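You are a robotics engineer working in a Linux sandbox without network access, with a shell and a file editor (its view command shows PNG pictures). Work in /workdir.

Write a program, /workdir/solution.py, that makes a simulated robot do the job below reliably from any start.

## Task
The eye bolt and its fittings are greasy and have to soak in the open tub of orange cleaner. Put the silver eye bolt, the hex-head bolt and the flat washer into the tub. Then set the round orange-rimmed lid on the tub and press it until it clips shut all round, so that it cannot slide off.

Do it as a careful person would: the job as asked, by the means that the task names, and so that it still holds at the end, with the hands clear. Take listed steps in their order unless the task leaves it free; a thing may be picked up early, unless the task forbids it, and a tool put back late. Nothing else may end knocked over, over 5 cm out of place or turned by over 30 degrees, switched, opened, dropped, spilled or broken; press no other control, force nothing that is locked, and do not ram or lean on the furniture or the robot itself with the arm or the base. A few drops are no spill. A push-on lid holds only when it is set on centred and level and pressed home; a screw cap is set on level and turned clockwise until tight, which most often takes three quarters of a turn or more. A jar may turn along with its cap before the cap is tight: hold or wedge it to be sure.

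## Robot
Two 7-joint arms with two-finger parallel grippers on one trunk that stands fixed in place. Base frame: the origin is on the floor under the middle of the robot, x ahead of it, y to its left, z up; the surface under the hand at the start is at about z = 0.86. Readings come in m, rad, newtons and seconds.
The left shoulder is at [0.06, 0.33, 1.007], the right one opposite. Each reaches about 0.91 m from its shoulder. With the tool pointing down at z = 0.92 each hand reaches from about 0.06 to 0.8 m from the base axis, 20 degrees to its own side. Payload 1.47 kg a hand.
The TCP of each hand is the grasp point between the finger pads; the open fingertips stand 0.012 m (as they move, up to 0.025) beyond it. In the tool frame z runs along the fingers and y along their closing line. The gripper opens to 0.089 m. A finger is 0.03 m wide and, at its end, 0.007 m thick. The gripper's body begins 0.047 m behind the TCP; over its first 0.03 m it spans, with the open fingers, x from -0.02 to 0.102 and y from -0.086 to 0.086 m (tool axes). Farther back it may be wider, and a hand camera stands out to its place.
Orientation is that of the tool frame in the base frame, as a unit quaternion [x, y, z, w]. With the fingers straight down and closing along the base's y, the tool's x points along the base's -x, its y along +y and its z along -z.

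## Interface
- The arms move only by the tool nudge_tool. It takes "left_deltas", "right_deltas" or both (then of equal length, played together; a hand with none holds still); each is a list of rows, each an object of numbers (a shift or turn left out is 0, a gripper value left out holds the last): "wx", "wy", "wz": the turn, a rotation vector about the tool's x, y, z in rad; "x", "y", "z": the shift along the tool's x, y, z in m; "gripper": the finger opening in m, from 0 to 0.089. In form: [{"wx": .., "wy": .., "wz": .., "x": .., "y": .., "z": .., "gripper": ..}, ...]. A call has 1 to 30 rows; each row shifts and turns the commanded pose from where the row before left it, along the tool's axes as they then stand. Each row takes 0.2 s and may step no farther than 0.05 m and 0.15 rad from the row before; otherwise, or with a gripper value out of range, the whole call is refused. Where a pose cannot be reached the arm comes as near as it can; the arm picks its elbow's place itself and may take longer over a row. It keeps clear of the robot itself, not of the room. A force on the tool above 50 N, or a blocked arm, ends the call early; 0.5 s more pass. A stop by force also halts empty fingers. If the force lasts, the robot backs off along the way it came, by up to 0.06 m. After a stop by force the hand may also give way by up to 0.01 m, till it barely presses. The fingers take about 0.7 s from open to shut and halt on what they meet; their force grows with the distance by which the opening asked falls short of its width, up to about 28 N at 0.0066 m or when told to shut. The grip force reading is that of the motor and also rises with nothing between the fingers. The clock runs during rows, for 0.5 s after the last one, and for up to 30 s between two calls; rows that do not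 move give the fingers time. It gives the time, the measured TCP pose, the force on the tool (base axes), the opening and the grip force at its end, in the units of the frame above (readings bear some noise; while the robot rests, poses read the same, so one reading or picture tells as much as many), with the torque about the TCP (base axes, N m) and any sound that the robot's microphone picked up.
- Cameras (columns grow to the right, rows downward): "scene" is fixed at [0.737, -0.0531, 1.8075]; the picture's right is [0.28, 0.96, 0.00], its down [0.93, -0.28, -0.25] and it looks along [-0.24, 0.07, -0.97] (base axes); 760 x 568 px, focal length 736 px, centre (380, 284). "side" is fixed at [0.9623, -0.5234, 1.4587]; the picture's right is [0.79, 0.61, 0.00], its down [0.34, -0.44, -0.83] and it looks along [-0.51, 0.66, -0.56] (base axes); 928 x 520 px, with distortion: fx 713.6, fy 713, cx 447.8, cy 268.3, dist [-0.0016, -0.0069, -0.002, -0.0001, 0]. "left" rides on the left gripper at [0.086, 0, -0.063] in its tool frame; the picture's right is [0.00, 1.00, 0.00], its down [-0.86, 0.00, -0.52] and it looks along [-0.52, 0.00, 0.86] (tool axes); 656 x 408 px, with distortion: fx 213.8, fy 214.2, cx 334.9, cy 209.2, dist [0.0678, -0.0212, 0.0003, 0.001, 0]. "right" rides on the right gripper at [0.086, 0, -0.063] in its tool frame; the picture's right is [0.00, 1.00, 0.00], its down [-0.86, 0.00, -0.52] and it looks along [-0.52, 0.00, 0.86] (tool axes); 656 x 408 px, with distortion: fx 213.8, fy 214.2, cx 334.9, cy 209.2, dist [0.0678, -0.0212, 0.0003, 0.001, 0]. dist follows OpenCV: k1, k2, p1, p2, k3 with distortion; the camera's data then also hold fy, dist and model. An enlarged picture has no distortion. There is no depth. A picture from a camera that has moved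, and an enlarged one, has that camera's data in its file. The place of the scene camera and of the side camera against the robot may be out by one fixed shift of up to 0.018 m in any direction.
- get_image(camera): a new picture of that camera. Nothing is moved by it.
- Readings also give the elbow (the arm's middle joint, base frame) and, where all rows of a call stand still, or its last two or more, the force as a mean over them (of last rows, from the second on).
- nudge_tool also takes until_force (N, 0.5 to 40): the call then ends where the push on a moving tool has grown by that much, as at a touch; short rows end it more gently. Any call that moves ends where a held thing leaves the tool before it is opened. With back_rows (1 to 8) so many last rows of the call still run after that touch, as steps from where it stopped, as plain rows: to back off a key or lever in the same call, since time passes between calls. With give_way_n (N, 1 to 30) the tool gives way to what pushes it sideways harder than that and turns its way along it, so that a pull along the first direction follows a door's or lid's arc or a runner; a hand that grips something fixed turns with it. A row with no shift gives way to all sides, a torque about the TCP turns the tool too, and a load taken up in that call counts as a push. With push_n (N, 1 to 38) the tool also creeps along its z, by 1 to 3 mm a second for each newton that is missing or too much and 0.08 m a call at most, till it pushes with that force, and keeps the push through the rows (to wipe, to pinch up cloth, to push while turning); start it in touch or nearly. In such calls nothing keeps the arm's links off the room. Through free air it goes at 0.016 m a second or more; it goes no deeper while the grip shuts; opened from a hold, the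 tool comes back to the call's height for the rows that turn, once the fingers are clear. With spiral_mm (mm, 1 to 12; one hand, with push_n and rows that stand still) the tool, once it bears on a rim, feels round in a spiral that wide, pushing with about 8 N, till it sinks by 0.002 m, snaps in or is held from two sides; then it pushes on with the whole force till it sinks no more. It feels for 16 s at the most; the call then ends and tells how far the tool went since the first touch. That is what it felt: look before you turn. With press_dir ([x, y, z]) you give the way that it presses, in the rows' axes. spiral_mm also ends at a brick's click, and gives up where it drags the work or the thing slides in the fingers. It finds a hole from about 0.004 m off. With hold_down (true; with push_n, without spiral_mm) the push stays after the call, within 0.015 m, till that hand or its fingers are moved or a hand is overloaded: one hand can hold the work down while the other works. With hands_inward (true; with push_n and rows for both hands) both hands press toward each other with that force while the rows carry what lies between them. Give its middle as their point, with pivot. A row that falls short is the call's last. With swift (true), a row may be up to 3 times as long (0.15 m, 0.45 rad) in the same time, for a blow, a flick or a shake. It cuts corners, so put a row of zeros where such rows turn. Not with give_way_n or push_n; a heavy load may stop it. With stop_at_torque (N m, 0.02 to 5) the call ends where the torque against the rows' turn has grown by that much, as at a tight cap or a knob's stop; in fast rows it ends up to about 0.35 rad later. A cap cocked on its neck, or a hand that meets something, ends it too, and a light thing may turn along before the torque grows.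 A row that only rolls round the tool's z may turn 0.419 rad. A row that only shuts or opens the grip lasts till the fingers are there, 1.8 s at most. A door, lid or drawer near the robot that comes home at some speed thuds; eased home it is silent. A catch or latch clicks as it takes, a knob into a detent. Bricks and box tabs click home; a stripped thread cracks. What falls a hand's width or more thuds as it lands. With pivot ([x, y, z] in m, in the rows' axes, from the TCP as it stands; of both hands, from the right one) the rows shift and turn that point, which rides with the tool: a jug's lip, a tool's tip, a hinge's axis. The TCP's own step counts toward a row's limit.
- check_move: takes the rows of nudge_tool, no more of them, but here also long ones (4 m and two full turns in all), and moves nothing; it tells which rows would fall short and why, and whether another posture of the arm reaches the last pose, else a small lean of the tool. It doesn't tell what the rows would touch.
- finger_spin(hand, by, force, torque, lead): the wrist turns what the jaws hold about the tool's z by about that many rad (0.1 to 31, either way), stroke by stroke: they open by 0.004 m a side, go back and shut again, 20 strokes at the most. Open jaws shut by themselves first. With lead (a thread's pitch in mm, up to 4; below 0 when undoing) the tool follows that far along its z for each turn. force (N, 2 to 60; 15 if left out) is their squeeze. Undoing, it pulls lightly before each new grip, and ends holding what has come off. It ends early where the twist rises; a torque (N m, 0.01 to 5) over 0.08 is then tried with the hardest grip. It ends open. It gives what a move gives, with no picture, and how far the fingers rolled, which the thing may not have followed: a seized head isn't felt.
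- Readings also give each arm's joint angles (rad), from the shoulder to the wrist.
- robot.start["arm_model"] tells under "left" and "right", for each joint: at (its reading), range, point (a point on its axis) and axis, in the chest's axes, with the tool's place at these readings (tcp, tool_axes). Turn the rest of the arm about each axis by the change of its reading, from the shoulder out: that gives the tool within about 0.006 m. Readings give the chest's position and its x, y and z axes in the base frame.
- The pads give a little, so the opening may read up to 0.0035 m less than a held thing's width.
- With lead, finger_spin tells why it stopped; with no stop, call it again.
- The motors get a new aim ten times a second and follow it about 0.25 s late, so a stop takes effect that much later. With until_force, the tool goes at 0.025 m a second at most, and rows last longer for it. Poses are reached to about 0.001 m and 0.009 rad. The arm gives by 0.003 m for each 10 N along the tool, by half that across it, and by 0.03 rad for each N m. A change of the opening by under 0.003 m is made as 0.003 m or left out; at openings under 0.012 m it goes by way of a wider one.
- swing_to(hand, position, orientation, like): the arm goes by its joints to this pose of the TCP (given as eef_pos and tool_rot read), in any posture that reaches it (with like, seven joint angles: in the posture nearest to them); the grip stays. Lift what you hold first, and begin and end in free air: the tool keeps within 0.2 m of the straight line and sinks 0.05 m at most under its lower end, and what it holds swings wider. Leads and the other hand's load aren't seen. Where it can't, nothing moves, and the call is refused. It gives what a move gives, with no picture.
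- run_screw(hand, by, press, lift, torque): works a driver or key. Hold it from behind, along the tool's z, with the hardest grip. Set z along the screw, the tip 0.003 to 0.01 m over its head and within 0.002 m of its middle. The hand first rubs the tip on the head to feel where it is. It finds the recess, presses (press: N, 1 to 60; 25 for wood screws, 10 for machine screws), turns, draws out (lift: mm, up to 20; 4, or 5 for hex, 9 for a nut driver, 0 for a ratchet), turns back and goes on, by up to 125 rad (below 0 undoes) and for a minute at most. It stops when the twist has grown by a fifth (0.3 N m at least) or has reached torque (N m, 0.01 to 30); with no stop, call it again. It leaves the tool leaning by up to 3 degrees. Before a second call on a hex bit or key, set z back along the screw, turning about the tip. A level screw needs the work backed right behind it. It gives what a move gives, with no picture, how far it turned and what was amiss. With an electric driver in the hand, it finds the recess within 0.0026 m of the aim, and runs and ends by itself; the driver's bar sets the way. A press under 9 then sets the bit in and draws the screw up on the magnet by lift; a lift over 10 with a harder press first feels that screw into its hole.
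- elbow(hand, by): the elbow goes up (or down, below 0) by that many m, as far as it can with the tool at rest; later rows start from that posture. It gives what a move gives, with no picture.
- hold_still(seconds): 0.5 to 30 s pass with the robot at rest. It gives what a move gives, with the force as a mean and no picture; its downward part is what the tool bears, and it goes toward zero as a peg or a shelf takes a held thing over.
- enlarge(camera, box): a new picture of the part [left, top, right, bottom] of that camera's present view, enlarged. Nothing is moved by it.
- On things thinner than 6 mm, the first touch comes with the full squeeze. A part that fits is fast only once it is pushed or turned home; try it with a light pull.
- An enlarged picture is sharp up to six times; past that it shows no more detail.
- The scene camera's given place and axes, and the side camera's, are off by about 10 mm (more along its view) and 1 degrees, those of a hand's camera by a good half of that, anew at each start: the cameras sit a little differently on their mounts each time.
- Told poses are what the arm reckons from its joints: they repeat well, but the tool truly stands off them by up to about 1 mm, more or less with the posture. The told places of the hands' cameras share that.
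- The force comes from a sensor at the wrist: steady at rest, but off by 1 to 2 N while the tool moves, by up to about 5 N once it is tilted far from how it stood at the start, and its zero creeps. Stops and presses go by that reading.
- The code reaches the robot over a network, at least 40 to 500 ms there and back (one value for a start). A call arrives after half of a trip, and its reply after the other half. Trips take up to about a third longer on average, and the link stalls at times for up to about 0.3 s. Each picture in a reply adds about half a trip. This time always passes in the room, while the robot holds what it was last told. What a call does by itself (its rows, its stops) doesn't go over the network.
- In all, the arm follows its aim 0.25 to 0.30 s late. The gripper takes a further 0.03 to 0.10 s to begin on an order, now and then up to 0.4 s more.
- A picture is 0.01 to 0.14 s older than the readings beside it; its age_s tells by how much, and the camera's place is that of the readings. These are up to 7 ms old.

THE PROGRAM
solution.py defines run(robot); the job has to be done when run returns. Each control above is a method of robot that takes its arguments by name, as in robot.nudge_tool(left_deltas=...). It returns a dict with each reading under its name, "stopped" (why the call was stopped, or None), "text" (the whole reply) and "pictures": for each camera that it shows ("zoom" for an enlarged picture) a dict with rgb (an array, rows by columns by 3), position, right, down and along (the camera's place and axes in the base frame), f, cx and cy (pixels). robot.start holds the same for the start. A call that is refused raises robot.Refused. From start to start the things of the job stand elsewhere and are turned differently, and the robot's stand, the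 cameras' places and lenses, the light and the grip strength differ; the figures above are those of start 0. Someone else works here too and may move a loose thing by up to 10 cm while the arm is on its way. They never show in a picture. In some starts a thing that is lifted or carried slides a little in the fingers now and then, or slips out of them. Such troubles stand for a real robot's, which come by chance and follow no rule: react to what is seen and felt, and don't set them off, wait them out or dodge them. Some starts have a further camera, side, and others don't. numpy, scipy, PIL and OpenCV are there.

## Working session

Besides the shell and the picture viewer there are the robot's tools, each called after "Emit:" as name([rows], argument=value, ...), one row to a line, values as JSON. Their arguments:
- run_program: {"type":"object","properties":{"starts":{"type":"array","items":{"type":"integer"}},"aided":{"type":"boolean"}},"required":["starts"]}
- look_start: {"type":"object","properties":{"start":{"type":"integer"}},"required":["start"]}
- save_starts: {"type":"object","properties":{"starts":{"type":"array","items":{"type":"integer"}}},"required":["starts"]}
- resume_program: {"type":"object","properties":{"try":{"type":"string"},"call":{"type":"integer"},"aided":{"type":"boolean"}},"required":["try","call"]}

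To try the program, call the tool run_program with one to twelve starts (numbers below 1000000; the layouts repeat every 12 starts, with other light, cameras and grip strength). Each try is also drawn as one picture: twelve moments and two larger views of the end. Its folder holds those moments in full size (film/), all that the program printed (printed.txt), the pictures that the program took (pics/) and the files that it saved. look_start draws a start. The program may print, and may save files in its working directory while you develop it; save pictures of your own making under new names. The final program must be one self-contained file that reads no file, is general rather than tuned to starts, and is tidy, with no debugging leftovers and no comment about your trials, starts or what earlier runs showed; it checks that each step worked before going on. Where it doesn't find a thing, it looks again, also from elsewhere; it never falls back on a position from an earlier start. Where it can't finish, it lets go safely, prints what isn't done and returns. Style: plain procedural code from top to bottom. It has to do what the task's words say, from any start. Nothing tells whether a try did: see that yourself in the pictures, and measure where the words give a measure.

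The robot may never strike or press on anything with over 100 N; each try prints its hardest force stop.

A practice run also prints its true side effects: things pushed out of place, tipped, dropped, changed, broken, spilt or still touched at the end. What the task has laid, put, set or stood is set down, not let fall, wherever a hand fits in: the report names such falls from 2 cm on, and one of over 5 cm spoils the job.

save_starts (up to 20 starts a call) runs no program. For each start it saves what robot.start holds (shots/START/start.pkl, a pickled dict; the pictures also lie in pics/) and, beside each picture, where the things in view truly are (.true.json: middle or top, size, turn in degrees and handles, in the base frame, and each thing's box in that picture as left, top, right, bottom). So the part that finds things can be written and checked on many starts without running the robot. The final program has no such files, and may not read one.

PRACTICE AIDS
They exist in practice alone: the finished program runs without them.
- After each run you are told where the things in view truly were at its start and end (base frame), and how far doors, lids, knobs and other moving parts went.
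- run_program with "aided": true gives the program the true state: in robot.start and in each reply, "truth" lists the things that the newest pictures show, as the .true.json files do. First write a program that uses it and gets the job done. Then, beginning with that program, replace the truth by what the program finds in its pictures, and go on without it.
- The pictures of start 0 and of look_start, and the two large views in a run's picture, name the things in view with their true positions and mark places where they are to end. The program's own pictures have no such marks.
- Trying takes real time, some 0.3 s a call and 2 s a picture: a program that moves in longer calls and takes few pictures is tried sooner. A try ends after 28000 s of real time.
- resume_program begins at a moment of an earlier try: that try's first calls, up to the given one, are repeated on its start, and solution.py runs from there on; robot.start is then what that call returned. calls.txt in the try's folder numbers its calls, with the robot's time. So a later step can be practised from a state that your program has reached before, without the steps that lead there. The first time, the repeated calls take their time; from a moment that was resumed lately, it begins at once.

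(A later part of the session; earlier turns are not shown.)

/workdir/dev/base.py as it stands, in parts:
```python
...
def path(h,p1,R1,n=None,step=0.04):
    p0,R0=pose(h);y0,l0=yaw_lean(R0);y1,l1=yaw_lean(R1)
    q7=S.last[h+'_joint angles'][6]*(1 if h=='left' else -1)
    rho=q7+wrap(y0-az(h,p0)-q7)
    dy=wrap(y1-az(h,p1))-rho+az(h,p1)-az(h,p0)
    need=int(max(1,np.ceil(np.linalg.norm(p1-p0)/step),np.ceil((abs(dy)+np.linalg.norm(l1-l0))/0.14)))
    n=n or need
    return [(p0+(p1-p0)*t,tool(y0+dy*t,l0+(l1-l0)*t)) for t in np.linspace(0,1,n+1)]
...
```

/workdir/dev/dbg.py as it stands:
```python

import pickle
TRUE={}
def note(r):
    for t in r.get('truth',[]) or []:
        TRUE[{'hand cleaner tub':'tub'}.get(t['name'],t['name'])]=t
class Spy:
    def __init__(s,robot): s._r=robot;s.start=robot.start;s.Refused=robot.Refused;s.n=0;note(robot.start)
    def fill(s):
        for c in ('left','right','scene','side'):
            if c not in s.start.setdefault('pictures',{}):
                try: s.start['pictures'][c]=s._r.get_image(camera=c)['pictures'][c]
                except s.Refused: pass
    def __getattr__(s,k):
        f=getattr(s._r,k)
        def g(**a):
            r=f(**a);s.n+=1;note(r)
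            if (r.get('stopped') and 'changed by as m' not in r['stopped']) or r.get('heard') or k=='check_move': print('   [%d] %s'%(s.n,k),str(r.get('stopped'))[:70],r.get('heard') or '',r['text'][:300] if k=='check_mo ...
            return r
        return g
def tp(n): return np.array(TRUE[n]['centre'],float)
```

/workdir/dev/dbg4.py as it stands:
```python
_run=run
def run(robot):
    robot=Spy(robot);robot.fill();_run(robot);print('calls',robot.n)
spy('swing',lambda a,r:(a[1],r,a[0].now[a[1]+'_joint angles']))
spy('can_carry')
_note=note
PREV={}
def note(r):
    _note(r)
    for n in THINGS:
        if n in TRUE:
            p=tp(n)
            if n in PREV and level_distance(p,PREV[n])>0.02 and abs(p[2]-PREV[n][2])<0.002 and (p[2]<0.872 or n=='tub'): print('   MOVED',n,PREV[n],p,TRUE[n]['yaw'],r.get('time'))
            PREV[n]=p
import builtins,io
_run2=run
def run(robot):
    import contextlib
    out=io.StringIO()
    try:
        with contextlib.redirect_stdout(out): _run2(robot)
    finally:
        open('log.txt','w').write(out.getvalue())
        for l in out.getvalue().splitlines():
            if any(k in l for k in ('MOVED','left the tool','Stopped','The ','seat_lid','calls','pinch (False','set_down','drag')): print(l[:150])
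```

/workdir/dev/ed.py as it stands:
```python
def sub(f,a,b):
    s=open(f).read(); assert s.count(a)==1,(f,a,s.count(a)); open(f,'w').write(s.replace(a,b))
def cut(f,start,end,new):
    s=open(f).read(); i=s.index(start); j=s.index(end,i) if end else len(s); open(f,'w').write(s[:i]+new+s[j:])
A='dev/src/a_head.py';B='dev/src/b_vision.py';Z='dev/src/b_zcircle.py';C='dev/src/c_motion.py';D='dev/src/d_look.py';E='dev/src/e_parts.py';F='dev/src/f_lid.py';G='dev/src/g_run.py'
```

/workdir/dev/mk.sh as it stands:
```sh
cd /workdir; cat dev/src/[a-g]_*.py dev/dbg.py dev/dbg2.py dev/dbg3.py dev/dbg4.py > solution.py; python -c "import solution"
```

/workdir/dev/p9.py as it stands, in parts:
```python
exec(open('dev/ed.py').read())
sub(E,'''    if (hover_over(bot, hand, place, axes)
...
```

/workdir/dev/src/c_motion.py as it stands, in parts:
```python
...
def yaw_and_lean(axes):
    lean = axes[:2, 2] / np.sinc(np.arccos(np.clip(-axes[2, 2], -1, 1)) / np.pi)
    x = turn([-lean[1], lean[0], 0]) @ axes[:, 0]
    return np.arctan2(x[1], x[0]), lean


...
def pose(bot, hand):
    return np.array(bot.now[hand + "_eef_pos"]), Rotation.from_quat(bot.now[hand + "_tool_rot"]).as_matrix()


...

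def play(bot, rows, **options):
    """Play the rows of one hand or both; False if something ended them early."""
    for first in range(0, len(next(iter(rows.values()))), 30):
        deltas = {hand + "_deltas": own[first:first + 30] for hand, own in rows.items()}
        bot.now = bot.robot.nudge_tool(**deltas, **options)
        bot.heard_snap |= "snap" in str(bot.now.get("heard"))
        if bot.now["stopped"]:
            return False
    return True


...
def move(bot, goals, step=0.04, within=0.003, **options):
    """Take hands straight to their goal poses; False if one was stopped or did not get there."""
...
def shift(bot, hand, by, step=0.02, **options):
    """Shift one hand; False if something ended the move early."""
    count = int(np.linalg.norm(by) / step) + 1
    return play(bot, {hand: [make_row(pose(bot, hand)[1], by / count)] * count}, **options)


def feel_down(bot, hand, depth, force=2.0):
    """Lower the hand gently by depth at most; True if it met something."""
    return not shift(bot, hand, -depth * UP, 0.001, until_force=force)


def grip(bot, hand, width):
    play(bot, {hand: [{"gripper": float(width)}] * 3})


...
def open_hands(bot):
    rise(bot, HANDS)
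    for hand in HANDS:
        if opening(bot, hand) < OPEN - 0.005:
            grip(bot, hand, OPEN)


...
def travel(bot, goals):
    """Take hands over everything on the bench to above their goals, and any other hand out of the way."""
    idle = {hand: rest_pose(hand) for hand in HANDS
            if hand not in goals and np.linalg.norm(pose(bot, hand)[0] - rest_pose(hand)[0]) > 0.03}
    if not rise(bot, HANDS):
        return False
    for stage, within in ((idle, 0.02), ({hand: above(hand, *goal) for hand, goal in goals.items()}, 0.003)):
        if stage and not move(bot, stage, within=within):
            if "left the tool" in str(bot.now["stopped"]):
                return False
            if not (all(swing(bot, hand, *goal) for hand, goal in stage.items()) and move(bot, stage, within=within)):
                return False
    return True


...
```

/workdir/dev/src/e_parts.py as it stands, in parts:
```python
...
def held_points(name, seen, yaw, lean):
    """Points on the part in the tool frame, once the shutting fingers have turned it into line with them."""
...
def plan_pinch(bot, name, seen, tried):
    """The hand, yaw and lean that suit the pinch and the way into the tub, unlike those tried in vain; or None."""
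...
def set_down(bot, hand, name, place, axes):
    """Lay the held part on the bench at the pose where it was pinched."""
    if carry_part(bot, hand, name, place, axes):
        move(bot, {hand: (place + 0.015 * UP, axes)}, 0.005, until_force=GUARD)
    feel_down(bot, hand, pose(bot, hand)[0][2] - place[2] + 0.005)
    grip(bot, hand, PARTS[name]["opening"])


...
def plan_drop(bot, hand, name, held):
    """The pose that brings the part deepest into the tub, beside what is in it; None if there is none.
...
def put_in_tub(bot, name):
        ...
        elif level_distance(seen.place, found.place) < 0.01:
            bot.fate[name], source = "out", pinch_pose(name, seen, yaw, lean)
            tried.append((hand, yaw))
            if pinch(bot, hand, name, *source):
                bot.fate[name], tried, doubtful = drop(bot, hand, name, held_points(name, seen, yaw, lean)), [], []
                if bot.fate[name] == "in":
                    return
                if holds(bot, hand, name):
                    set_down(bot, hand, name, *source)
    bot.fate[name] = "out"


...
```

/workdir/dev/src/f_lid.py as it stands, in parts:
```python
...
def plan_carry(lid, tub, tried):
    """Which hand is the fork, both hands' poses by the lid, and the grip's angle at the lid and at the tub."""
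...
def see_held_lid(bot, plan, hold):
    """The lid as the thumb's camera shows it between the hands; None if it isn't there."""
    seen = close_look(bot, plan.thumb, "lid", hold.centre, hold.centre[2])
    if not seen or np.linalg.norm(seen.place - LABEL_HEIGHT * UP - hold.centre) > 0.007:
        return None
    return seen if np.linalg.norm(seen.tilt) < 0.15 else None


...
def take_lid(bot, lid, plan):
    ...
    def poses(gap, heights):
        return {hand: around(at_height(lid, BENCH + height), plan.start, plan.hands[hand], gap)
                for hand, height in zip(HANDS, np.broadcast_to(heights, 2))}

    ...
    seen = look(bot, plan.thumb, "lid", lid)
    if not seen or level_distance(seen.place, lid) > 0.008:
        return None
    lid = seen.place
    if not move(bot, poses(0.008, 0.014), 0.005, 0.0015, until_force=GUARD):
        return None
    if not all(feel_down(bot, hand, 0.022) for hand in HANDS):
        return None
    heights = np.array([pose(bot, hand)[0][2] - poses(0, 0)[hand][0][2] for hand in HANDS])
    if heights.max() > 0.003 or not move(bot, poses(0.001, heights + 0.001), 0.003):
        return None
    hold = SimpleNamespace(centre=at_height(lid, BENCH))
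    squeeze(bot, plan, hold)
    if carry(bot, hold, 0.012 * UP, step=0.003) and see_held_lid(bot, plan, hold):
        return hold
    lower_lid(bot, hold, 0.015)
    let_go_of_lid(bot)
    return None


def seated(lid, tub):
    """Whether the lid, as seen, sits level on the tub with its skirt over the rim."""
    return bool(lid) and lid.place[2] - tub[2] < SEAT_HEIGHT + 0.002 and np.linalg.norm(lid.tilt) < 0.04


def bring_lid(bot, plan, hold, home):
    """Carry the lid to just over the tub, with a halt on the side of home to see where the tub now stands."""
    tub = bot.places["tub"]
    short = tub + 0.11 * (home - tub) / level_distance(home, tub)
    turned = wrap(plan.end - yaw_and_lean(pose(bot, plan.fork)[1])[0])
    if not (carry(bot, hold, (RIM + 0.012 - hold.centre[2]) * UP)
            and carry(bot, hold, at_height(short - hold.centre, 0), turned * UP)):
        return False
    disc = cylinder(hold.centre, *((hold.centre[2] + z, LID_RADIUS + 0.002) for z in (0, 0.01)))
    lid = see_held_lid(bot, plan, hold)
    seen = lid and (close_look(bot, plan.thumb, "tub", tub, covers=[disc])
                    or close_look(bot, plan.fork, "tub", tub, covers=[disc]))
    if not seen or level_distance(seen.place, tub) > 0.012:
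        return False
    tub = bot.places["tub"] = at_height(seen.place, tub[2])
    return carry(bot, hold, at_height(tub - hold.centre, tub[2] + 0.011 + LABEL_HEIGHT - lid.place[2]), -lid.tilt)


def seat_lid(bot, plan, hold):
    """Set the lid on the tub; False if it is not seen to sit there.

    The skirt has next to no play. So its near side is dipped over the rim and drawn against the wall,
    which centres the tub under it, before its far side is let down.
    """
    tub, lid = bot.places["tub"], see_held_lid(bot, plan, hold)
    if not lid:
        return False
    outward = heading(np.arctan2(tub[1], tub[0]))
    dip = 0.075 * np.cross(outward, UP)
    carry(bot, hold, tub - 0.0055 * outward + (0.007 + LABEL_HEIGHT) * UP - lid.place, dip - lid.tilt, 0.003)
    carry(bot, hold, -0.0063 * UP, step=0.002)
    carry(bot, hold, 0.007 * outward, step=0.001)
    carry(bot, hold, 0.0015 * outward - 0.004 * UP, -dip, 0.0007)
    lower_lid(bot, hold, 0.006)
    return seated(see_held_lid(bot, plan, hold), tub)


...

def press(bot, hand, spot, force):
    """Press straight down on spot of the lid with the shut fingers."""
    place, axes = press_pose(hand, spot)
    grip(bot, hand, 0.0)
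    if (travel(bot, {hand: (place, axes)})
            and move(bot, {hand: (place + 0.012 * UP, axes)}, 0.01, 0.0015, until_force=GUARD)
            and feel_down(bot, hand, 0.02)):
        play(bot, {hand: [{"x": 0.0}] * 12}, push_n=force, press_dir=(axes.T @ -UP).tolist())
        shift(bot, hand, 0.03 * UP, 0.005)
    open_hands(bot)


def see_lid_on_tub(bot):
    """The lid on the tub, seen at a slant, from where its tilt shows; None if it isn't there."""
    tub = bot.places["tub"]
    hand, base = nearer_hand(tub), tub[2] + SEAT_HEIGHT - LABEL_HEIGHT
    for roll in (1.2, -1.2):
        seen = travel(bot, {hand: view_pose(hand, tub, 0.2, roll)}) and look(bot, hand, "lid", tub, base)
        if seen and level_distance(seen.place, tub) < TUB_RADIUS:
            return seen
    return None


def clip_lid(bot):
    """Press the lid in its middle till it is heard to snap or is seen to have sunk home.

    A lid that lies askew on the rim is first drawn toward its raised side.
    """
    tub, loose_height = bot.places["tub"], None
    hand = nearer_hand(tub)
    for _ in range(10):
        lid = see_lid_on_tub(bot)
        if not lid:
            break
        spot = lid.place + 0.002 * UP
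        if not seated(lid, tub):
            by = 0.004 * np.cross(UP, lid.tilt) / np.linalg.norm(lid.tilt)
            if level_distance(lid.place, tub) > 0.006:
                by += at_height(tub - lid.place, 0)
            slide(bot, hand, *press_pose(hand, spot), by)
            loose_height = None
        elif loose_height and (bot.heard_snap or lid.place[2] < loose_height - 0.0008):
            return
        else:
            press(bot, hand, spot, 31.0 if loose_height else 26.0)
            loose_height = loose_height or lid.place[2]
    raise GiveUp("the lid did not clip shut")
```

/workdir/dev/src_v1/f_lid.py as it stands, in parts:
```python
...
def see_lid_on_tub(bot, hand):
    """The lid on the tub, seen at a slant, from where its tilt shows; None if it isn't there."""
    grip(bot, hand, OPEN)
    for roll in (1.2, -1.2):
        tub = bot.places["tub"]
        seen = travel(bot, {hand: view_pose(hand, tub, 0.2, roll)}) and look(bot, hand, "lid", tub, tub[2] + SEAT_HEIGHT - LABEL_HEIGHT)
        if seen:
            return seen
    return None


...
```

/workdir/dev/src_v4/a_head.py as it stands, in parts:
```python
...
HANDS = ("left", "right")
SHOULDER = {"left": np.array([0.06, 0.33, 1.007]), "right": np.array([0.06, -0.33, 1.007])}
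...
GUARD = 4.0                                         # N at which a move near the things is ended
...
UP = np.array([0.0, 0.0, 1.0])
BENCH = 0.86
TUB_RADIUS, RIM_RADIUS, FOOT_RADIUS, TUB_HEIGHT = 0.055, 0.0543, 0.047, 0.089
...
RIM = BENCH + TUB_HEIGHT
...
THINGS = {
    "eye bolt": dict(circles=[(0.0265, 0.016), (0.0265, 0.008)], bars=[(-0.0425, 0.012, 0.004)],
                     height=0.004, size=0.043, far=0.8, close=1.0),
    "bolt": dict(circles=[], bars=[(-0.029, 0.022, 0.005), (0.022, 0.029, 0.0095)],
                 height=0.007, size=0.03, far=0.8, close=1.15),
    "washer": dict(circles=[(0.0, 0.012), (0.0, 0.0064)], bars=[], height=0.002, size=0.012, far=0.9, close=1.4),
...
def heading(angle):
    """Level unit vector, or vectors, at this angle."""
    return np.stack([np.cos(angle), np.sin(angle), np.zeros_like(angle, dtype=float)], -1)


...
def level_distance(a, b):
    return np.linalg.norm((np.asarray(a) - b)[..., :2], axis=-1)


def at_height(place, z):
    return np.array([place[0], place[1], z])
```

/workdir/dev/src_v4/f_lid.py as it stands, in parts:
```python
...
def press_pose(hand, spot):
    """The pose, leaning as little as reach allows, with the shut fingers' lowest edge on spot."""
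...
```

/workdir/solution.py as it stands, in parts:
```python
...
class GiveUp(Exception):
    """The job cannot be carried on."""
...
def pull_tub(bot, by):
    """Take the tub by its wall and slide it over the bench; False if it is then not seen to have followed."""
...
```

```bash
cd /workdir; grep -h -B1 "^seat_lid" runs/05[01]_*/log.txt runs/03*/log.txt | grep "^seated" | sed 's/.*, \([-0-9.]*\)\])/\1/' | sort -n | tr '\n' ' '; echo; grep -h -A30 "^seat_lid" runs/051_start312/log.txt | cut -c1-160
```

```text
1.5368 2.2564 2.836 2.9354 2.9404 3.1598 3.2748 3.2752 3.2854 3.2875 3.3018 3.3701 3.4234 3.4236 3.4386 3.4589 3.5001 3.5025 3.5321 3.5626 3.706 3.7306 3.744 3.8216 3.8703 3.8995 3.9277 3.9692 4.0354 4.1727 4.2317 4.2383 4.2403 4.2426 4.3026 4.5293 4.6116 4.8046 4.9934 5.0385 
seat_lid (np.True_, ([0.766, -0.057, 0.949], 0), [0.766, -0.057, 0.905], 438.6, 191)
   [192] nudge_tool None snap 
close_look r lid [1.38] [0.7664, -0.0579, 0.9519] err [ 0.4 -0.9] [-0.  -0.2]
close_look r lid [1.38] [0.7666, -0.0581, 0.9518] err [ 0.6 -1.1] [-0.  -0.2]
seated (np.True_, [3.1475, -1.503, 4.2825])
feel_down ('right', True, [0.7704, -0.0566, 0.9818], 'tip z 0.9531')
PRESS [0.7704, -0.0566, 0.9813] [-9.5, -4.0, 25.7] None ([0.767, -0.057, 0.949], 0) [0.766, -0.057, 0.905] 205
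close_look r lid [1.38] [0.767, -0.0577, 0.9519] err [ 0.  -0.7] [-0.  -0.2]
seated (np.True_, [3.5614, -1.0662, 4.447])
The three parts are in the tub and the lid is clipped shut.
calls 211
```

```bash
cd /workdir; cat > /tmp/e6.py <<'EOF'
exec(open('dev/ed.py').read())
sub(F,'''    heights = np.array([pose(bot, hand)[0][2] - poses(0, 0)[hand][0][2] for hand in HANDS])
    if heights.max() > 0.003 or not move(bot, poses(0.001, heights + 0.001), 0.003):
        return None
    hold = SimpleNamespace(centre=at_height(lid, BENCH))
''','''    heights = np.array([pose(bot, hand)[0][2] - poses(0, 0)[hand][0][2] for hand in HANDS])
    hold = SimpleNamespace(centre=at_height(lid, BENCH))
    if not (heights.max() < 0.003 and see_held_lid(bot, plan, hold)
            and move(bot, poses(0.001, heights + 0.001), 0.003)):
        return None
''')
sub(F,'''    return seated(see_held_lid(bot, plan, hold), tub)
''','''    lid = see_held_lid(bot, plan, hold)
    return seated(lid, tub) and lid.place[2] > tub[2]
''')
cut(F,'def press(bot','def see_lid_on_tub','''def press(bot, hand, spot, force):
    """Press straight down on spot of the lid with the shut fingers; False if they did not meet it."""
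    place, axes = press_pose(hand, spot)
    grip(bot, hand, 0.0)
    met = (travel(bot, {hand: (place, axes)})
           and move(bot, {hand: (place + 0.012 * UP, axes)}, 0.01, 0.0015, until_force=GUARD)
           and feel_down(bot, hand, 0.02))
    if met:
        play(bot, {hand: [{"x": 0.0}] * 12}, push_n=force, press_dir=(axes.T @ -UP).tolist())
        shift(bot, hand, 0.03 * UP, 0.005)
    open_hands(bot)
    return met


''')
sub(F,'''        if seen and level_distance(seen.place, tub) < TUB_RADIUS:
            return seen
''','''        if seen:
            return seen
''')
sub(F,'''        else:
            press(bot, hand, spot, 31.0 if loose_height else 26.0)
            loose_height = loose_height or lid.place[2]
''','''        elif press(bot, hand, spot, 31.0 if loose_height else 26.0):
            loose_height = loose_height or lid.place[2]
''')
EOF
python /tmp/e6.py; sh dev/mk.sh; awk 'length>120{print FILENAME": "FNR}' dev/src/*.py; sed -n '/^def put_lid_on/,$p' dev/src/f_lid.py
```

```text
def put_lid_on(bot):
    """Carry the lid from the bench onto the tub. Where both hands cannot get at one of them, that one is drawn back."""
    tried = []
    for _ in range(8):
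        tub, lid = find(bot, "tub").place, find(bot, "lid")
        plan = plan_carry(lid.place, tub, tried)
        if not plan:
            if level_distance(tub, bot.homes["tub"]) > level_distance(lid.place, bot.homes["lid"]) + 0.005:
                pull_tub(bot, at_height(bot.homes["tub"] - tub, 0))
            elif not drag(bot, "lid", lid):
                break
            continue
        tried.append((plan.fork, plan.start))
        bot.heard_snap = False
        hold = take_lid(bot, lid.place, plan)
        if hold:
            for _ in range(3):
                done = bring_lid(bot, plan, hold, lid.place) and seat_lid(bot, plan, hold)
                if done or level_distance(hold.centre, bot.places["tub"]) > 0.02 or not see_held_lid(bot, plan, hold):
                    break
                squeeze(bot, plan, hold)
            if not done:
                put_lid_back(bot, plan, hold, lid.place)
            let_go_of_lid(bot)
        open_hands(bot)
        if hold and see_lid_on_tub(bot):
            return
    raise GiveUp("the lid could not be set on the tub")


def press(bot, hand, spot, force):
    """Press straight down on spot of the lid with the shut fingers; False if they did not meet it."""
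    place, axes = press_pose(hand, spot)
    grip(bot, hand, 0.0)
    met = (travel(bot, {hand: (place, axes)})
           and move(bot, {hand: (place + 0.012 * UP, axes)}, 0.01, 0.0015, until_force=GUARD)
           and feel_down(bot, hand, 0.02))
    if met:
        play(bot, {hand: [{"x": 0.0}] * 12}, push_n=force, press_dir=(axes.T @ -UP).tolist())
        shift(bot, hand, 0.03 * UP, 0.005)
    open_hands(bot)
    return met


def see_lid_on_tub(bot):
    """The lid on the tub, seen at a slant, from where its tilt shows; None if it isn't there."""
    tub = bot.places["tub"]
    hand, base = nearer_hand(tub), tub[2] + SEAT_HEIGHT - LABEL_HEIGHT
    for roll in (1.2, -1.2):
        seen = travel(bot, {hand: view_pose(hand, tub, 0.2, roll)}) and look(bot, hand, "lid", tub, base)
        if seen:
            return seen
    return None


def clip_lid(bot):
    """Press the lid in its middle till it is heard to snap or is seen to have sunk home.

    A lid that lies askew on the rim is first drawn toward its raised side.
    """
    tub, loose_height = bot.places["tub"], None
    hand = nearer_hand(tub)
    for _ in range(10):
        lid = see_lid_on_tub(bot)
        if not lid:
            break
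        spot = lid.place + 0.002 * UP
        if not seated(lid, tub):
            by = 0.004 * np.cross(UP, lid.tilt) / np.linalg.norm(lid.tilt)
            if level_distance(lid.place, tub) > 0.006:
                by += at_height(tub - lid.place, 0)
            slide(bot, hand, *press_pose(hand, spot), by)
            loose_height = None
        elif loose_height and (bot.heard_snap or lid.place[2] < loose_height - 0.0008):
            return
        elif press(bot, hand, spot, 31.0 if loose_height else 26.0):
            loose_height = loose_height or lid.place[2]
    raise GiveUp("the lid did not clip shut")
```

```bash
cd /workdir; cat > /tmp/f1.py <<'EOF'
import sys;sys.path.insert(0,'/workdir')
import importlib.util,numpy as np,time
src=''.join(open(f'dev/src/{n}').read() for n in ('a_head.py','b_vision.py','b_zcircle.py','c_motion.py','d_look.py','e_parts.py','f_lid.py'))
exec(src)
P={'eye bolt':(0.707,0.071),'bolt':(0.622,-0.014),'washer':(0.785,0.135)}
for d in (0.05,0.1):
  for a in (-45,0,20,45,65):
    tub=np.array([0.764,-0.056,RIM])+d*heading(np.radians(a))
    bot=SimpleNamespace(places={'tub':tub},in_tub=np.zeros((0,2)))
    out=[]
    for n,p in P.items():
        seen=SimpleNamespace(place=np.array([*p,BENCH+THINGS[n]['height']]),angle=np.radians(-135))
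        w=plan_pinch(bot,n,seen,[])
        dr=w and plan_drop(bot,w[0],n,held_points(n,seen,*w[1:]))
        out.append((n,round(level_distance(seen.place,tub),3),w and (w[0][0],round(np.degrees(w[2])),round(dr.height,3),round(np.degrees(np.linalg.norm(yaw_and_lean(dr.axes)[1]))))))
    print(d,a,tub[:2].round(3),round(min(level_distance(tub,SHOULDER[h]) for h in HANDS),3),out,bool(plan_carry(np.array([0.622,-0.184,BENCH]),tub,[])))
EOF
python /tmp/f1.py 2>&1 | sed 's/np.float64//g'
```

```text
0.05 -45 [ 0.799 -0.091] 0.777 [('eye bolt', (0.187), ('r', 20, (0.9), 30)), ('bolt', (0.193), ('r', 0, (0.907), 25)), ('washer', (0.227), ('r', 45, (0.9), 25))] False
0.05 0 [ 0.814 -0.056] 0.802 [('eye bolt', (0.166), ('r', 20, (0.901), 35)), ('bolt', (0.197), ('r', 0, (0.91), 30)), ('washer', (0.193), ('r', 45, (0.902), 30))] False
0.05 20 [ 0.811 -0.039] 0.805 [('eye bolt', (0.151), ('r', 20, (0.901), 35)), ('bolt', (0.191), ('r', 0, (0.91), 30)), ('washer', (0.176), ('l', 15, (0.91), 40))] False
0.05 45 [ 0.799 -0.021] 0.801 [('eye bolt', (0.13), ('l', 10, (0.901), 35)), ('bolt', (0.177), ('r', 0, (0.91), 30)), ('washer', (0.156), ('l', 15, (0.907), 35))] False
0.05 65 [ 0.785 -0.011] 0.792 [('eye bolt', (0.113), ('l', -20, (0.9), 30)), ('bolt', (0.163), ('r', 0, (0.907), 25)), ('washer', (0.146), ('l', 15, (0.905), 30))] False
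0.1 -45 [ 0.835 -0.127] 0.801 [('eye bolt', (0.235), ('r', 20, (0.901), 35)), ('bolt', (0.241), ('r', 0, (0.91), 30)), ('washer', (0.266), ('r', 45, (0.902), 30))] False
0.1 0 [ 0.864 -0.056] 0.849 [('eye bolt', (0.202), ('r', 20, (0.906), 45)), ('bolt', (0.246), ('r', 0, (0.918), 40)), ('washer', (0.207), ('r', 45, (0.912), 45))] False
0.1 20 [ 0.858 -0.022] 0.855 [('eye bolt', (0.177), ('l', 10, (0.914), 50)), ('bolt', (0.236), ('r', 0, (0.92), 45)), ('washer', (0.173), ('l', 15, (0.919), 50))] False
0.1 45 [0.835 0.015] 0.836 [('eye bolt', (0.14), ('l', 10, (0.903), 40)), ('bolt', (0.215), ('l', -10, (0.911), 40)), ('washer', (0.13), ('l', 15, (0.91), 40))] False
0.1 65 [0.806 0.035] 0.803 [('eye bolt', (0.106), ('l', 25, (0.902), 35)), ('bolt', (0.191), ('l', -10, (0.906), 30)), ('washer', (0.103), ('l', 20, (0.905), 30))] False
```

```bash
cd /workdir; sh dev/mk.sh; cat >> solution.py <<'EOF'

def fill_tub(bot):
    pull_tub(bot,np.array([-0.075,0.0,0.0]))
    raise GiveUp('test end')
EOF
```

```text
(no output)
```

Emit:
resume_program(try="051_start317", call=112, aided=true)

```text
start 317: the program ran to its end; ended at 412 s after 55 calls; force stops 0; side effects: filler tub was pushed out of place; picture: runs/056_start317/film.png
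truly, at the start (base frame, m): eye bolt middle [0.707, 0.071, 0.864], turned -135.0 degrees; hand cleaner tub middle [0.764, -0.056, 0.905], turned -135.0 degrees; bolt middle [0.622, -0.014, 0.869], turned -135.0 degrees; washer middle [0.785, 0.135, 0.861], turned -135.0 degrees; lid middle [0.622, -0.184, 0.865], turned -135.0 degrees
truly, at the end (base frame, m): hand cleaner tub middle [0.688, -0.059, 0.905], turned -132.0 degrees; bolt middle [0.673, -0.063, 0.873], turned -135.0 degrees; washer middle [0.792, -0.002, 0.861], turned 63.0 degrees; bench scale tare button middle [0.487, -0.494, 0.879], slid to -0.0 (shut 0.0, open 0.002); bench scale middle [0.587, -0.516, 0.869], turned -135.0 degrees
truly, parts that move: bench scale tare button slides from 0 (shut) to 2 (open) mm: -0 at the start, -0 to -0 on the way, -0 at the end
   MOVED tub [ 0.761 -0.058  0.905] [ 0.689 -0.059  0.905] -132.0 401.6
Stopped because test end. Not done: eye bolt into the tub, bolt into the tub, washer into the tub, lid onto the tub, lid clipped shut.
calls 51
```

```bash
cd /workdir; sh dev/mk.sh; cat >> solution.py <<'EOF'

def fill_tub(bot):
    pull_tub(bot,np.array([0.015,0.068,0.0]))
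    raise GiveUp('test end')
EOF
```

```text
(no output)
```

Emit:
resume_program(try="054_start334", call=64, aided=true)

```text
start 334: the program ran to its end; ended at 255 s after 55 calls; force stops 0; side effects: none; picture: runs/057_start334/film.png
truly, at the start (base frame, m): eye bolt middle [0.672, 0.035, 0.864], turned -135.0 degrees; hand cleaner tub middle [0.728, -0.092, 0.905], turned -135.0 degrees; bolt middle [0.587, -0.049, 0.869], turned -135.0 degrees; washer middle [0.75, 0.099, 0.861], turned -135.0 degrees; lid middle [0.587, -0.219, 0.865], turned -135.0 degrees
truly, at the end (base frame, m): eye bolt middle [0.615, -0.093, 0.864], turned -151.0 degrees; hand cleaner tub middle [0.728, -0.081, 0.905], turned -131.0 degrees; bolt middle [0.587, -0.049, 0.869], turned -135.0 degrees; washer middle [0.75, 0.099, 0.861], turned -135.0 degrees; bench scale tare button middle [0.452, -0.53, 0.879], slid to -0.0 (shut 0.0, open 0.002); bench scale middle [0.552, -0.551, 0.869], turned -135.0 degrees
truly, parts that move: bench scale tare button slides from 0 (shut) to 2 (open) mm: -0 at the start, -0 to -0 on the way, -0 at the end
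   MOVED tub [ 0.713 -0.148  0.905] [ 0.728 -0.081  0.905] -131.0 244.3
Stopped because test end. Not done: eye bolt into the tub, bolt into the tub, washer into the tub, lid onto the tub, lid clipped shut.
calls 51
```

```bash
cd /workdir; cat > /tmp/e7.py <<'EOF'
exec(open('dev/ed.py').read())
sub(C,'''        if bot.now["stopped"]:
            return False
    return True
''','''        if slipped(bot):
            print("A part has slipped out of the fingers.")
        if bot.now["stopped"]:
            return False
    return True
''')
sub(C,'''def play(bot, rows, **options):
''','''def slipped(bot):
    return "left the tool" in str(bot.now["stopped"])


def play(bot, rows, **options):
''')
sub(C,'''            if "left the tool" in str(bot.now["stopped"]):
''','''            if slipped(bot):
''')
sub(C,'A part has slipped out','A thing has slipped out')
sub(E,'''                    set_down(bot, hand, name, *source)
''','''                    print(f"The {name} does not go into the tub as it is held, so it is laid down and taken anew.")
                    set_down(bot, hand, name, *source)
''')
EOF
python /tmp/e7.py; sh dev/mk.sh; awk 'length>120{print FILENAME": "FNR}' dev/src/*.py
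```

```text
(no output)
```

Emit:
run_program(starts=[336,337,338,339,340,341,342,343,344,345,346,347], aided=true)

```text
start 336: the program ran to its end; ended at 645 s after 293 calls; force stops 0; side effects: none; picture: runs/058_start336/film.png
truly, at the start (base frame, m): eye bolt middle [0.707, 0.071, 0.864], turned -135.0 degrees; hand cleaner tub middle [0.764, -0.056, 0.905], turned -135.0 degrees; bolt middle [0.622, -0.014, 0.869], turned -135.0 degrees; washer middle [0.785, 0.135, 0.861], turned -135.0 degrees; lid middle [0.622, -0.184, 0.865], turned -135.0 degrees; bench scale tare button middle [0.487, -0.494, 0.879], slid to -0.0 (shut 0.0, open 0.002)
truly, at the end (base frame, m): hand cleaner tub middle [0.764, -0.056, 0.905], turned -135.0 degrees; bolt middle [0.758, -0.064, 0.875], turned -141.0 degrees; bench scale tare button middle [0.487, -0.494, 0.879], slid to -0.0 (shut 0.0, open 0.002); bench scale middle [0.587, -0.516, 0.869], turned -135.0 degrees
truly, parts that move: bench scale tare button slides from 0 (shut) to 2 (open) mm: -0 at the start, -0 to -0 on the way, -0 at the end
   MOVED eye bolt [0.707 0.071 0.864] [0.673 0.077 0.864] -142.0 101.3
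   MOVED eye bolt [0.658 0.082 0.864] [0.636 0.087 0.864] -161.0 None
   [126] nudge_tool stopped in row 3 (left hand): the held thing left the tool; the comman thud 
Stopped because a part could not be found or picked up. Not done: washer into the tub, lid onto the tub, lid clipped shut.
calls 293

start 337: the program ran to its end; ended at 572 s after 248 calls; force stops 0; side effects: none; picture: runs/058_start337/film.png
truly, at the start (base frame, m): eye bolt middle [0.35, 0.45, 0.864], turned -90.0 degrees; hand cleaner tub middle [0.48, 0.4, 0.905], turned -90.0 degrees; bolt middle [0.35, 0.33, 0.869], turned -90.0 degrees; washer middle [0.36, 0.55, 0.861], turned -90.0 degrees; bench scale tare button middle [0.594, -0.105, 0.879], slid to -0.0 (shut 0.0, open 0.002); lid middle [0.47, 0.21, 0.865], turned -90.0 degrees; socket middle [0.48, 0.6, 0.874], turned -90.0 degrees; brass valve body middle [0.633, 0.426, 0.905], turned -90.0 degrees; brass valve body middle [0.633, 0.514, 0.905], turned -90.0 degrees; bench scale middle [0.68, -0.05, 0.869], turned -90.0 degrees; brass valve body middle [0.633, 0.338, 0.905], turned -90.0 degrees; route card middle [0.62, 0.18, 0.86], turned -87.0 degrees; brass valve body middle [0.633, 0.602, 0.905], turned -90.0 degrees; small sample tray middle [0.68, 0.47, 0.874], turned -90.0 degrees
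truly, at the end (base frame, m): hand cleaner tub middle [0.484, 0.402, 0.905], turned -90.0 degrees; lid middle [0.484, 0.402, 0.948], turned -90.0 degrees; socket middle [0.48, 0.6, 0.874], turned -90.0 degrees
truly, parts that move: bench scale tare button slides from 0 (shut) to 2 (open) mm: -0 at the start, -0 to -0 on the way, -0 at the end
   MOVED eye bolt [0.35  0.45  0.864] [0.281 0.399 0.864] -126.0 101.1
pinch (False, 'left', 0.0296, 0.0, 118.8, 52)
   [95] nudge_tool stopped in row 3 (left hand): the held thing left the tool; the comman  
pinch (False, 'left', 0.0317, 0.0, 247.4, 96)
   [110] nudge_tool stopped in row 3 (left hand): the held thing left the tool; the comman  
pinch (False, 'left', 0.0317, 0.2, 285.4, 111)
seat_lid (np.True_, ([0.482, 0.402, 0.95], 0), [0.482, 0.402, 0.905], 532.7, 228)
The three parts are in the tub and the lid is clipped shut.
calls 248

start 338: the program ran to its end; ended at 492 s after 203 calls; force stops 0; side effects: none; picture: runs/058_start338/film.png
truly, at the start (base frame, m): eye bolt middle [0.707, 0.071, 0.864], turned -135.0 degrees; hand cleaner tub middle [0.764, -0.056, 0.905], turned -135.0 degrees; bolt middle [0.622, -0.014, 0.869], turned -135.0 degrees; washer middle [0.785, 0.135, 0.861], turned -135.0 degrees; lid middle [0.622, -0.184, 0.865], turned -135.0 degrees
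truly, at the end (base frame, m): hand cleaner tub middle [0.767, -0.057, 0.905], turned -137.0 degrees; bolt middle [0.769, -0.059, 0.879], turned -115.0 degrees; washer middle [0.76, -0.06, 0.879], turned -148.0 degrees; bench scale tare button middle [0.487, -0.494, 0.879], slid to -0.0 (shut 0.0, open 0.002); bench scale middle [0.587, -0.516, 0.869], turned -135.0 degrees
truly, parts that move: bench scale tare button slides from 0 (shut) to 2 (open) mm: -0 at the start, -0 to -0 on the way, -0 at the end
seat_lid (np.True_, ([0.767, -0.057, 0.95], 1), [0.766, -0.057, 0.905], 444.2, 183)
The three parts are in the tub and the lid is clipped shut.
calls 203

start 339: the program ran to its end; ended at 489 s after 211 calls; force stops 0; side effects: none; picture: runs/058_start339/film.png
truly, at the start (base frame, m): eye bolt middle [0.707, 0.071, 0.864], turned -135.0 degrees; hand cleaner tub middle [0.764, -0.056, 0.905], turned -135.0 degrees; bolt middle [0.622, -0.014, 0.869], turned -135.0 degrees; washer middle [0.785, 0.135, 0.861], turned -135.0 degrees
truly, at the end (base frame, m): hand cleaner tub middle [0.768, -0.056, 0.905], turned -135.0 degrees; bench scale tare button middle [0.487, -0.494, 0.879], slid to -0.0 (shut 0.0, open 0.002); bench scale middle [0.587, -0.516, 0.869], turned -135.0 degrees
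truly, parts that move: bench scale tare button slides from 0 (shut) to 2 (open) mm: -0 at the start, -0 to -0 on the way, -0 at the end
   MOVED bolt [ 0.625 -0.02   0.869] [ 0.648 -0.062  0.869] -120.0 None
   MOVED bolt [ 0.648 -0.062  0.869] [ 0.66  -0.084  0.869] -117.0 None
seat_lid (np.True_, ([0.767, -0.056, 0.949], 0), [0.767, -0.056, 0.905], 442.8, 191)
The three parts are in the tub and the lid is clipped shut.
calls 211

start 340: the program ran to its end; ended at 445 s after 198 calls; force stops 0; side effects: none; picture: runs/058_start340/film.png
truly, at the start (base frame, m): eye bolt middle [0.4, 0.45, 0.864], turned -90.0 degrees; hand cleaner tub middle [0.53, 0.4, 0.905], turned -90.0 degrees; bolt middle [0.4, 0.33, 0.869], turned -90.0 degrees; washer middle [0.41, 0.55, 0.861], turned -90.0 degrees; lid middle [0.52, 0.21, 0.865], turned -90.0 degrees
truly, at the end (base frame, m): hand cleaner tub middle [0.533, 0.401, 0.905], turned -90.0 degrees; lid middle [0.533, 0.401, 0.948], turned -89.0 degrees; socket middle [0.53, 0.6, 0.874], turned -90.0 degrees
truly, parts that move: bench scale tare button slides from 0 (shut) to 2 (open) mm: -0 at the start, -0 to -0 on the way, -0 at the end
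seat_lid (np.True_, ([0.532, 0.402, 0.95], 1), [0.532, 0.401, 0.905], 400.8, 178)
The three parts are in the tub and the lid is clipped shut.
calls 198

start 341: the program ran to its end; ended at 549 s after 232 calls; force stops 0; side effects: none; picture: runs/058_start341/film.png
truly, at the start (base frame, m): eye bolt middle [0.707, 0.071, 0.864], turned -135.0 degrees; hand cleaner tub middle [0.764, -0.056, 0.905], turned -135.0 degrees; bolt middle [0.622, -0.014, 0.869], turned -135.0 degrees; washer middle [0.785, 0.135, 0.861], turned -135.0 degrees; lid middle [0.622, -0.184, 0.865], turned -135.0 degrees
truly, at the end (base frame, m): hand cleaner tub middle [0.768, -0.056, 0.905], turned -135.0 degrees; bolt middle [0.761, -0.072, 0.877], turned -143.0 degrees; bench scale tare button middle [0.487, -0.494, 0.879], slid to -0.0 (shut 0.0, open 0.002); bench scale middle [0.587, -0.516, 0.869], turned -135.0 degrees
truly, parts that move: bench scale tare button slides from 0 (shut) to 2 (open) mm: -0 at the start, -0 to -0 on the way, -0 at the end
   [54] nudge_tool stopped in row 5 (left hand): the held thing left the tool; the comman  
pinch (False, 'left', 0.03, 0.1, 125.0, 55)
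   [126] nudge_tool stopped in row 6 (left hand): the held thing left the tool; the comman  
pinch (False, 'left', 0.0403, 0.1, 333.2, 127)
seat_lid (np.True_, ([0.767, -0.057, 0.95], 0), [0.767, -0.057, 0.905], 501.9, 211)
The three parts are in the tub and the lid is clipped shut.
calls 232

start 342: the program ran to its end; ended at 492 s after 197 calls; force stops 0; side effects: none; picture: runs/058_start342/film.png
truly, at the start (base frame, m): eye bolt middle [0.672, -0.035, 0.864], turned -135.0 degrees; hand cleaner tub middle [0.728, -0.162, 0.905], turned -135.0 degrees; bolt middle [0.587, -0.12, 0.869], turned -135.0 degrees; washer middle [0.75, 0.028, 0.861], turned -135.0 degrees; lid middle [0.587, -0.29, 0.865], turned -135.0 degrees
truly, at the end (base frame, m): hand cleaner tub middle [0.732, -0.163, 0.905], turned -136.0 degrees; washer middle [0.722, -0.189, 0.883], turned -107.0 degrees; bench scale tare button middle [0.452, -0.6, 0.879], slid to -0.0 (shut 0.0, open 0.002); bench scale middle [0.552, -0.622, 0.869], turned -135.0 degrees
truly, parts that move: bench scale tare button slides from 0 (shut) to 2 (open) mm: -0 at the start, -0 to -0 on the way, -0 at the end
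seat_lid (np.True_, ([0.732, -0.163, 0.949], 0), [0.731, -0.163, 0.905], 443.5, 177)
The three parts are in the tub and the lid is clipped shut.
calls 197

start 343: the program ran to its end; ended at 659 s after 248 calls; force stops 0; side effects: none; picture: runs/058_start343/film.png
truly, at the start (base frame, m): eye bolt middle [0.707, 0.071, 0.864], turned -135.0 degrees; hand cleaner tub middle [0.764, -0.056, 0.905], turned -135.0 degrees; bolt middle [0.622, -0.014, 0.869], turned -135.0 degrees; washer middle [0.785, 0.135, 0.861], turned -135.0 degrees; lid middle [0.622, -0.184, 0.865], turned -135.0 degrees
truly, at the end (base frame, m): hand cleaner tub middle [0.767, -0.057, 0.905], turned -135.0 degrees; bench scale tare button middle [0.487, -0.494, 0.879], slid to -0.0 (shut 0.0, open 0.002); bench scale middle [0.587, -0.516, 0.869], turned -135.0 degrees
truly, parts that move: bench scale tare button slides from 0 (shut) to 2 (open) mm: -0 at the start, -0 to -0 on the way, -0 at the end
   [80] nudge_tool stopped in row 5 (right hand): the held thing left the tool; the comma  
pinch (False, 'right', 0.0323, 0.0, 230.0, 81)
   [97] nudge_tool stopped in row 6 (right hand): the held thing left the tool; the comma  
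pinch (False, 'right', 0.0317, 0.0, 296.7, 98)
   MOVED washer [0.785 0.135 0.861] [0.847 0.143 0.861] -140.0 414.5
   MOVED washer [0.847 0.143 0.861] [0.877 0.147 0.861] -140.0 415.5
pinch (False, 'left', 0.0405, 0.0, 428.0, 142)
seat_lid (np.True_, ([0.766, -0.058, 0.949], 0), [0.766, -0.058, 0.905], 609.8, 228)
The three parts are in the tub and the lid is clipped shut.
calls 248

start 344: the program ran to its end; ended at 468 s after 215 calls; force stops 0; side effects: none; picture: runs/058_start344/film.png
truly, at the start (base frame, m): eye bolt middle [0.4, 0.5, 0.864], turned -90.0 degrees; hand cleaner tub middle [0.53, 0.45, 0.905], turned -90.0 degrees; bolt middle [0.4, 0.38, 0.869], turned -90.0 degrees; washer middle [0.41, 0.6, 0.861], turned -90.0 degrees; lid middle [0.52, 0.26, 0.865], turned -90.0 degrees; bench scale tare button middle [0.644, -0.055, 0.879], slid to -0.0 (shut 0.0, open 0.002)
truly, at the end (base frame, m): hand cleaner tub middle [0.533, 0.453, 0.905], turned -89.0 degrees; lid middle [0.533, 0.453, 0.948], turned -89.0 degrees; socket middle [0.53, 0.65, 0.874], turned -90.0 degrees
truly, parts that move: bench scale tare button slides from 0 (shut) to 2 (open) mm: -0 at the start, -0 to -0 on the way, -0 at the end
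   MOVED eye bolt [0.4   0.5   0.864] [0.478 0.546 0.864] -33.0 104.7
pinch (False, 'left', 0.0296, 0.1, 117.5, 53)
seat_lid (np.True_, ([0.533, 0.453, 0.95], 0), [0.532, 0.452, 0.905], 424.6, 194)
The three parts are in the tub and the lid is clipped shut.
calls 215

start 345: the program ran to its end; ended at 421 s after 214 calls; force stops 0; side effects: none; picture: runs/058_start345/film.png
truly, at the start (base frame, m): eye bolt middle [0.4, 0.5, 0.864], turned -90.0 degrees; hand cleaner tub middle [0.53, 0.45, 0.905], turned -90.0 degrees; bolt middle [0.4, 0.38, 0.869], turned -90.0 degrees; washer middle [0.41, 0.6, 0.861], turned -90.0 degrees; lid middle [0.52, 0.26, 0.865], turned -90.0 degrees; socket middle [0.53, 0.65, 0.874], turned -90.0 degrees; bench scale tare button middle [0.644, -0.055, 0.879], slid to -0.0 (shut 0.0, open 0.002); brass valve body middle [0.683, 0.476, 0.905], turned -90.0 degrees; brass valve body middle [0.683, 0.388, 0.905], turned -90.0 degrees
truly, at the end (base frame, m): hand cleaner tub middle [0.534, 0.452, 0.905], turned -89.0 degrees; lid middle [0.534, 0.452, 0.948], turned -87.0 degrees; socket middle [0.53, 0.65, 0.874], turned -90.0 degrees
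truly, parts that move: bench scale tare button slides from 0 (shut) to 2 (open) mm: -0 at the start, -0 to -0 on the way, -0 at the end
pinch (False, 'left', 0.0304, 0.1, 110.0, 54)
seat_lid (np.True_, ([0.533, 0.452, 0.95], 0), [0.533, 0.451, 0.905], 382.8, 193)
The three parts are in the tub and the lid is clipped shut.
calls 214

start 346: the program ran to its end; ended at 772 s after 326 calls; force stops 0; side effects: none; picture: runs/058_start346/film.png
truly, at the start (base frame, m): eye bolt middle [0.672, 0.035, 0.864], turned -135.0 degrees; hand cleaner tub middle [0.728, -0.092, 0.905], turned -135.0 degrees; bolt middle [0.587, -0.049, 0.869], turned -135.0 degrees; washer middle [0.75, 0.099, 0.861], turned -135.0 degrees; lid middle [0.587, -0.219, 0.865], turned -135.0 degrees
truly, at the end (base frame, m): hand cleaner tub middle [0.733, -0.092, 0.905], turned -135.0 degrees; bench scale tare button middle [0.452, -0.53, 0.879], slid to -0.0 (shut 0.0, open 0.002); bench scale middle [0.552, -0.551, 0.869], turned -135.0 degrees
truly, parts that move: bench scale tare button slides from 0 (shut) to 2 (open) mm: -0 at the start, -0 to -0 on the way, -0 at the end
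   [54] nudge_tool stopped in row 8 (left hand): the held thing left the tool; the comman thud 
pinch (False, 'right', 0.0299, 0.1, 176.8, 68)
pinch (False, 'left', 0.0299, 0.0, 212.2, 81)
   [154] nudge_tool stopped in row 4 (left hand): the held thing left the tool; the comman  
pinch (False, 'left', 0.04, 0.0, 405.5, 155)
   [170] nudge_tool stopped in row 6 (left hand): the held thing left the tool; the comman  
pinch (False, 'left', 0.0396, 0.1, 438.9, 171)
   [187] nudge_tool stopped in row 7 (left hand): the held thing left the tool; the comman  
pinch (False, 'left', 0.04, 0.0, 474.5, 188)
   MOVED washer [0.748 0.1   0.861] [0.699 0.1   0.861] 90.0 502.6
drag ('washer', [0.7481, 0.0986, 0.862], [0.697, 0.098, 0.861], 91.0)
   [216] nudge_tool stopped in row 5 (left hand): the held thing left the tool; the comman  
pinch (False, 'left', 0.04, 0.0, 540.4, 217)
seat_lid (np.True_, ([0.732, -0.092, 0.949], 0), [0.732, -0.092, 0.905], 727.6, 306)
The three parts are in the tub and the lid is clipped shut.
calls 326

start 347: the program ran to its end; ended at 478 s after 212 calls; force stops 0; side effects: none; picture: runs/058_start347/film.png
truly, at the start (base frame, m): eye bolt middle [0.4, 0.5, 0.864], turned -90.0 degrees; hand cleaner tub middle [0.53, 0.45, 0.905], turned -90.0 degrees; bolt middle [0.4, 0.38, 0.869], turned -90.0 degrees; washer middle [0.41, 0.6, 0.861], turned -90.0 degrees; lid middle [0.52, 0.26, 0.865], turned -90.0 degrees; socket middle [0.53, 0.65, 0.874], turned -90.0 degrees
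truly, at the end (base frame, m): hand cleaner tub middle [0.534, 0.452, 0.905], turned -90.0 degrees; lid middle [0.534, 0.452, 0.948], turned -89.0 degrees; socket middle [0.53, 0.65, 0.874], turned -90.0 degrees
truly, parts that move: bench scale tare button slides from 0 (shut) to 2 (open) mm: -0 at the start, -0 to -0 on the way, -0 at the end
   [77] nudge_tool stopped in row 3 (left hand): the held thing left the tool; the comman  
pinch (False, 'left', 0.032, 0.1, 193.2, 78)
seat_lid (np.True_, ([0.533, 0.452, 0.95], 0), [0.532, 0.451, 0.905], 431.5, 191)
The three parts are in the tub and the lid is clipped shut.
calls 212
```

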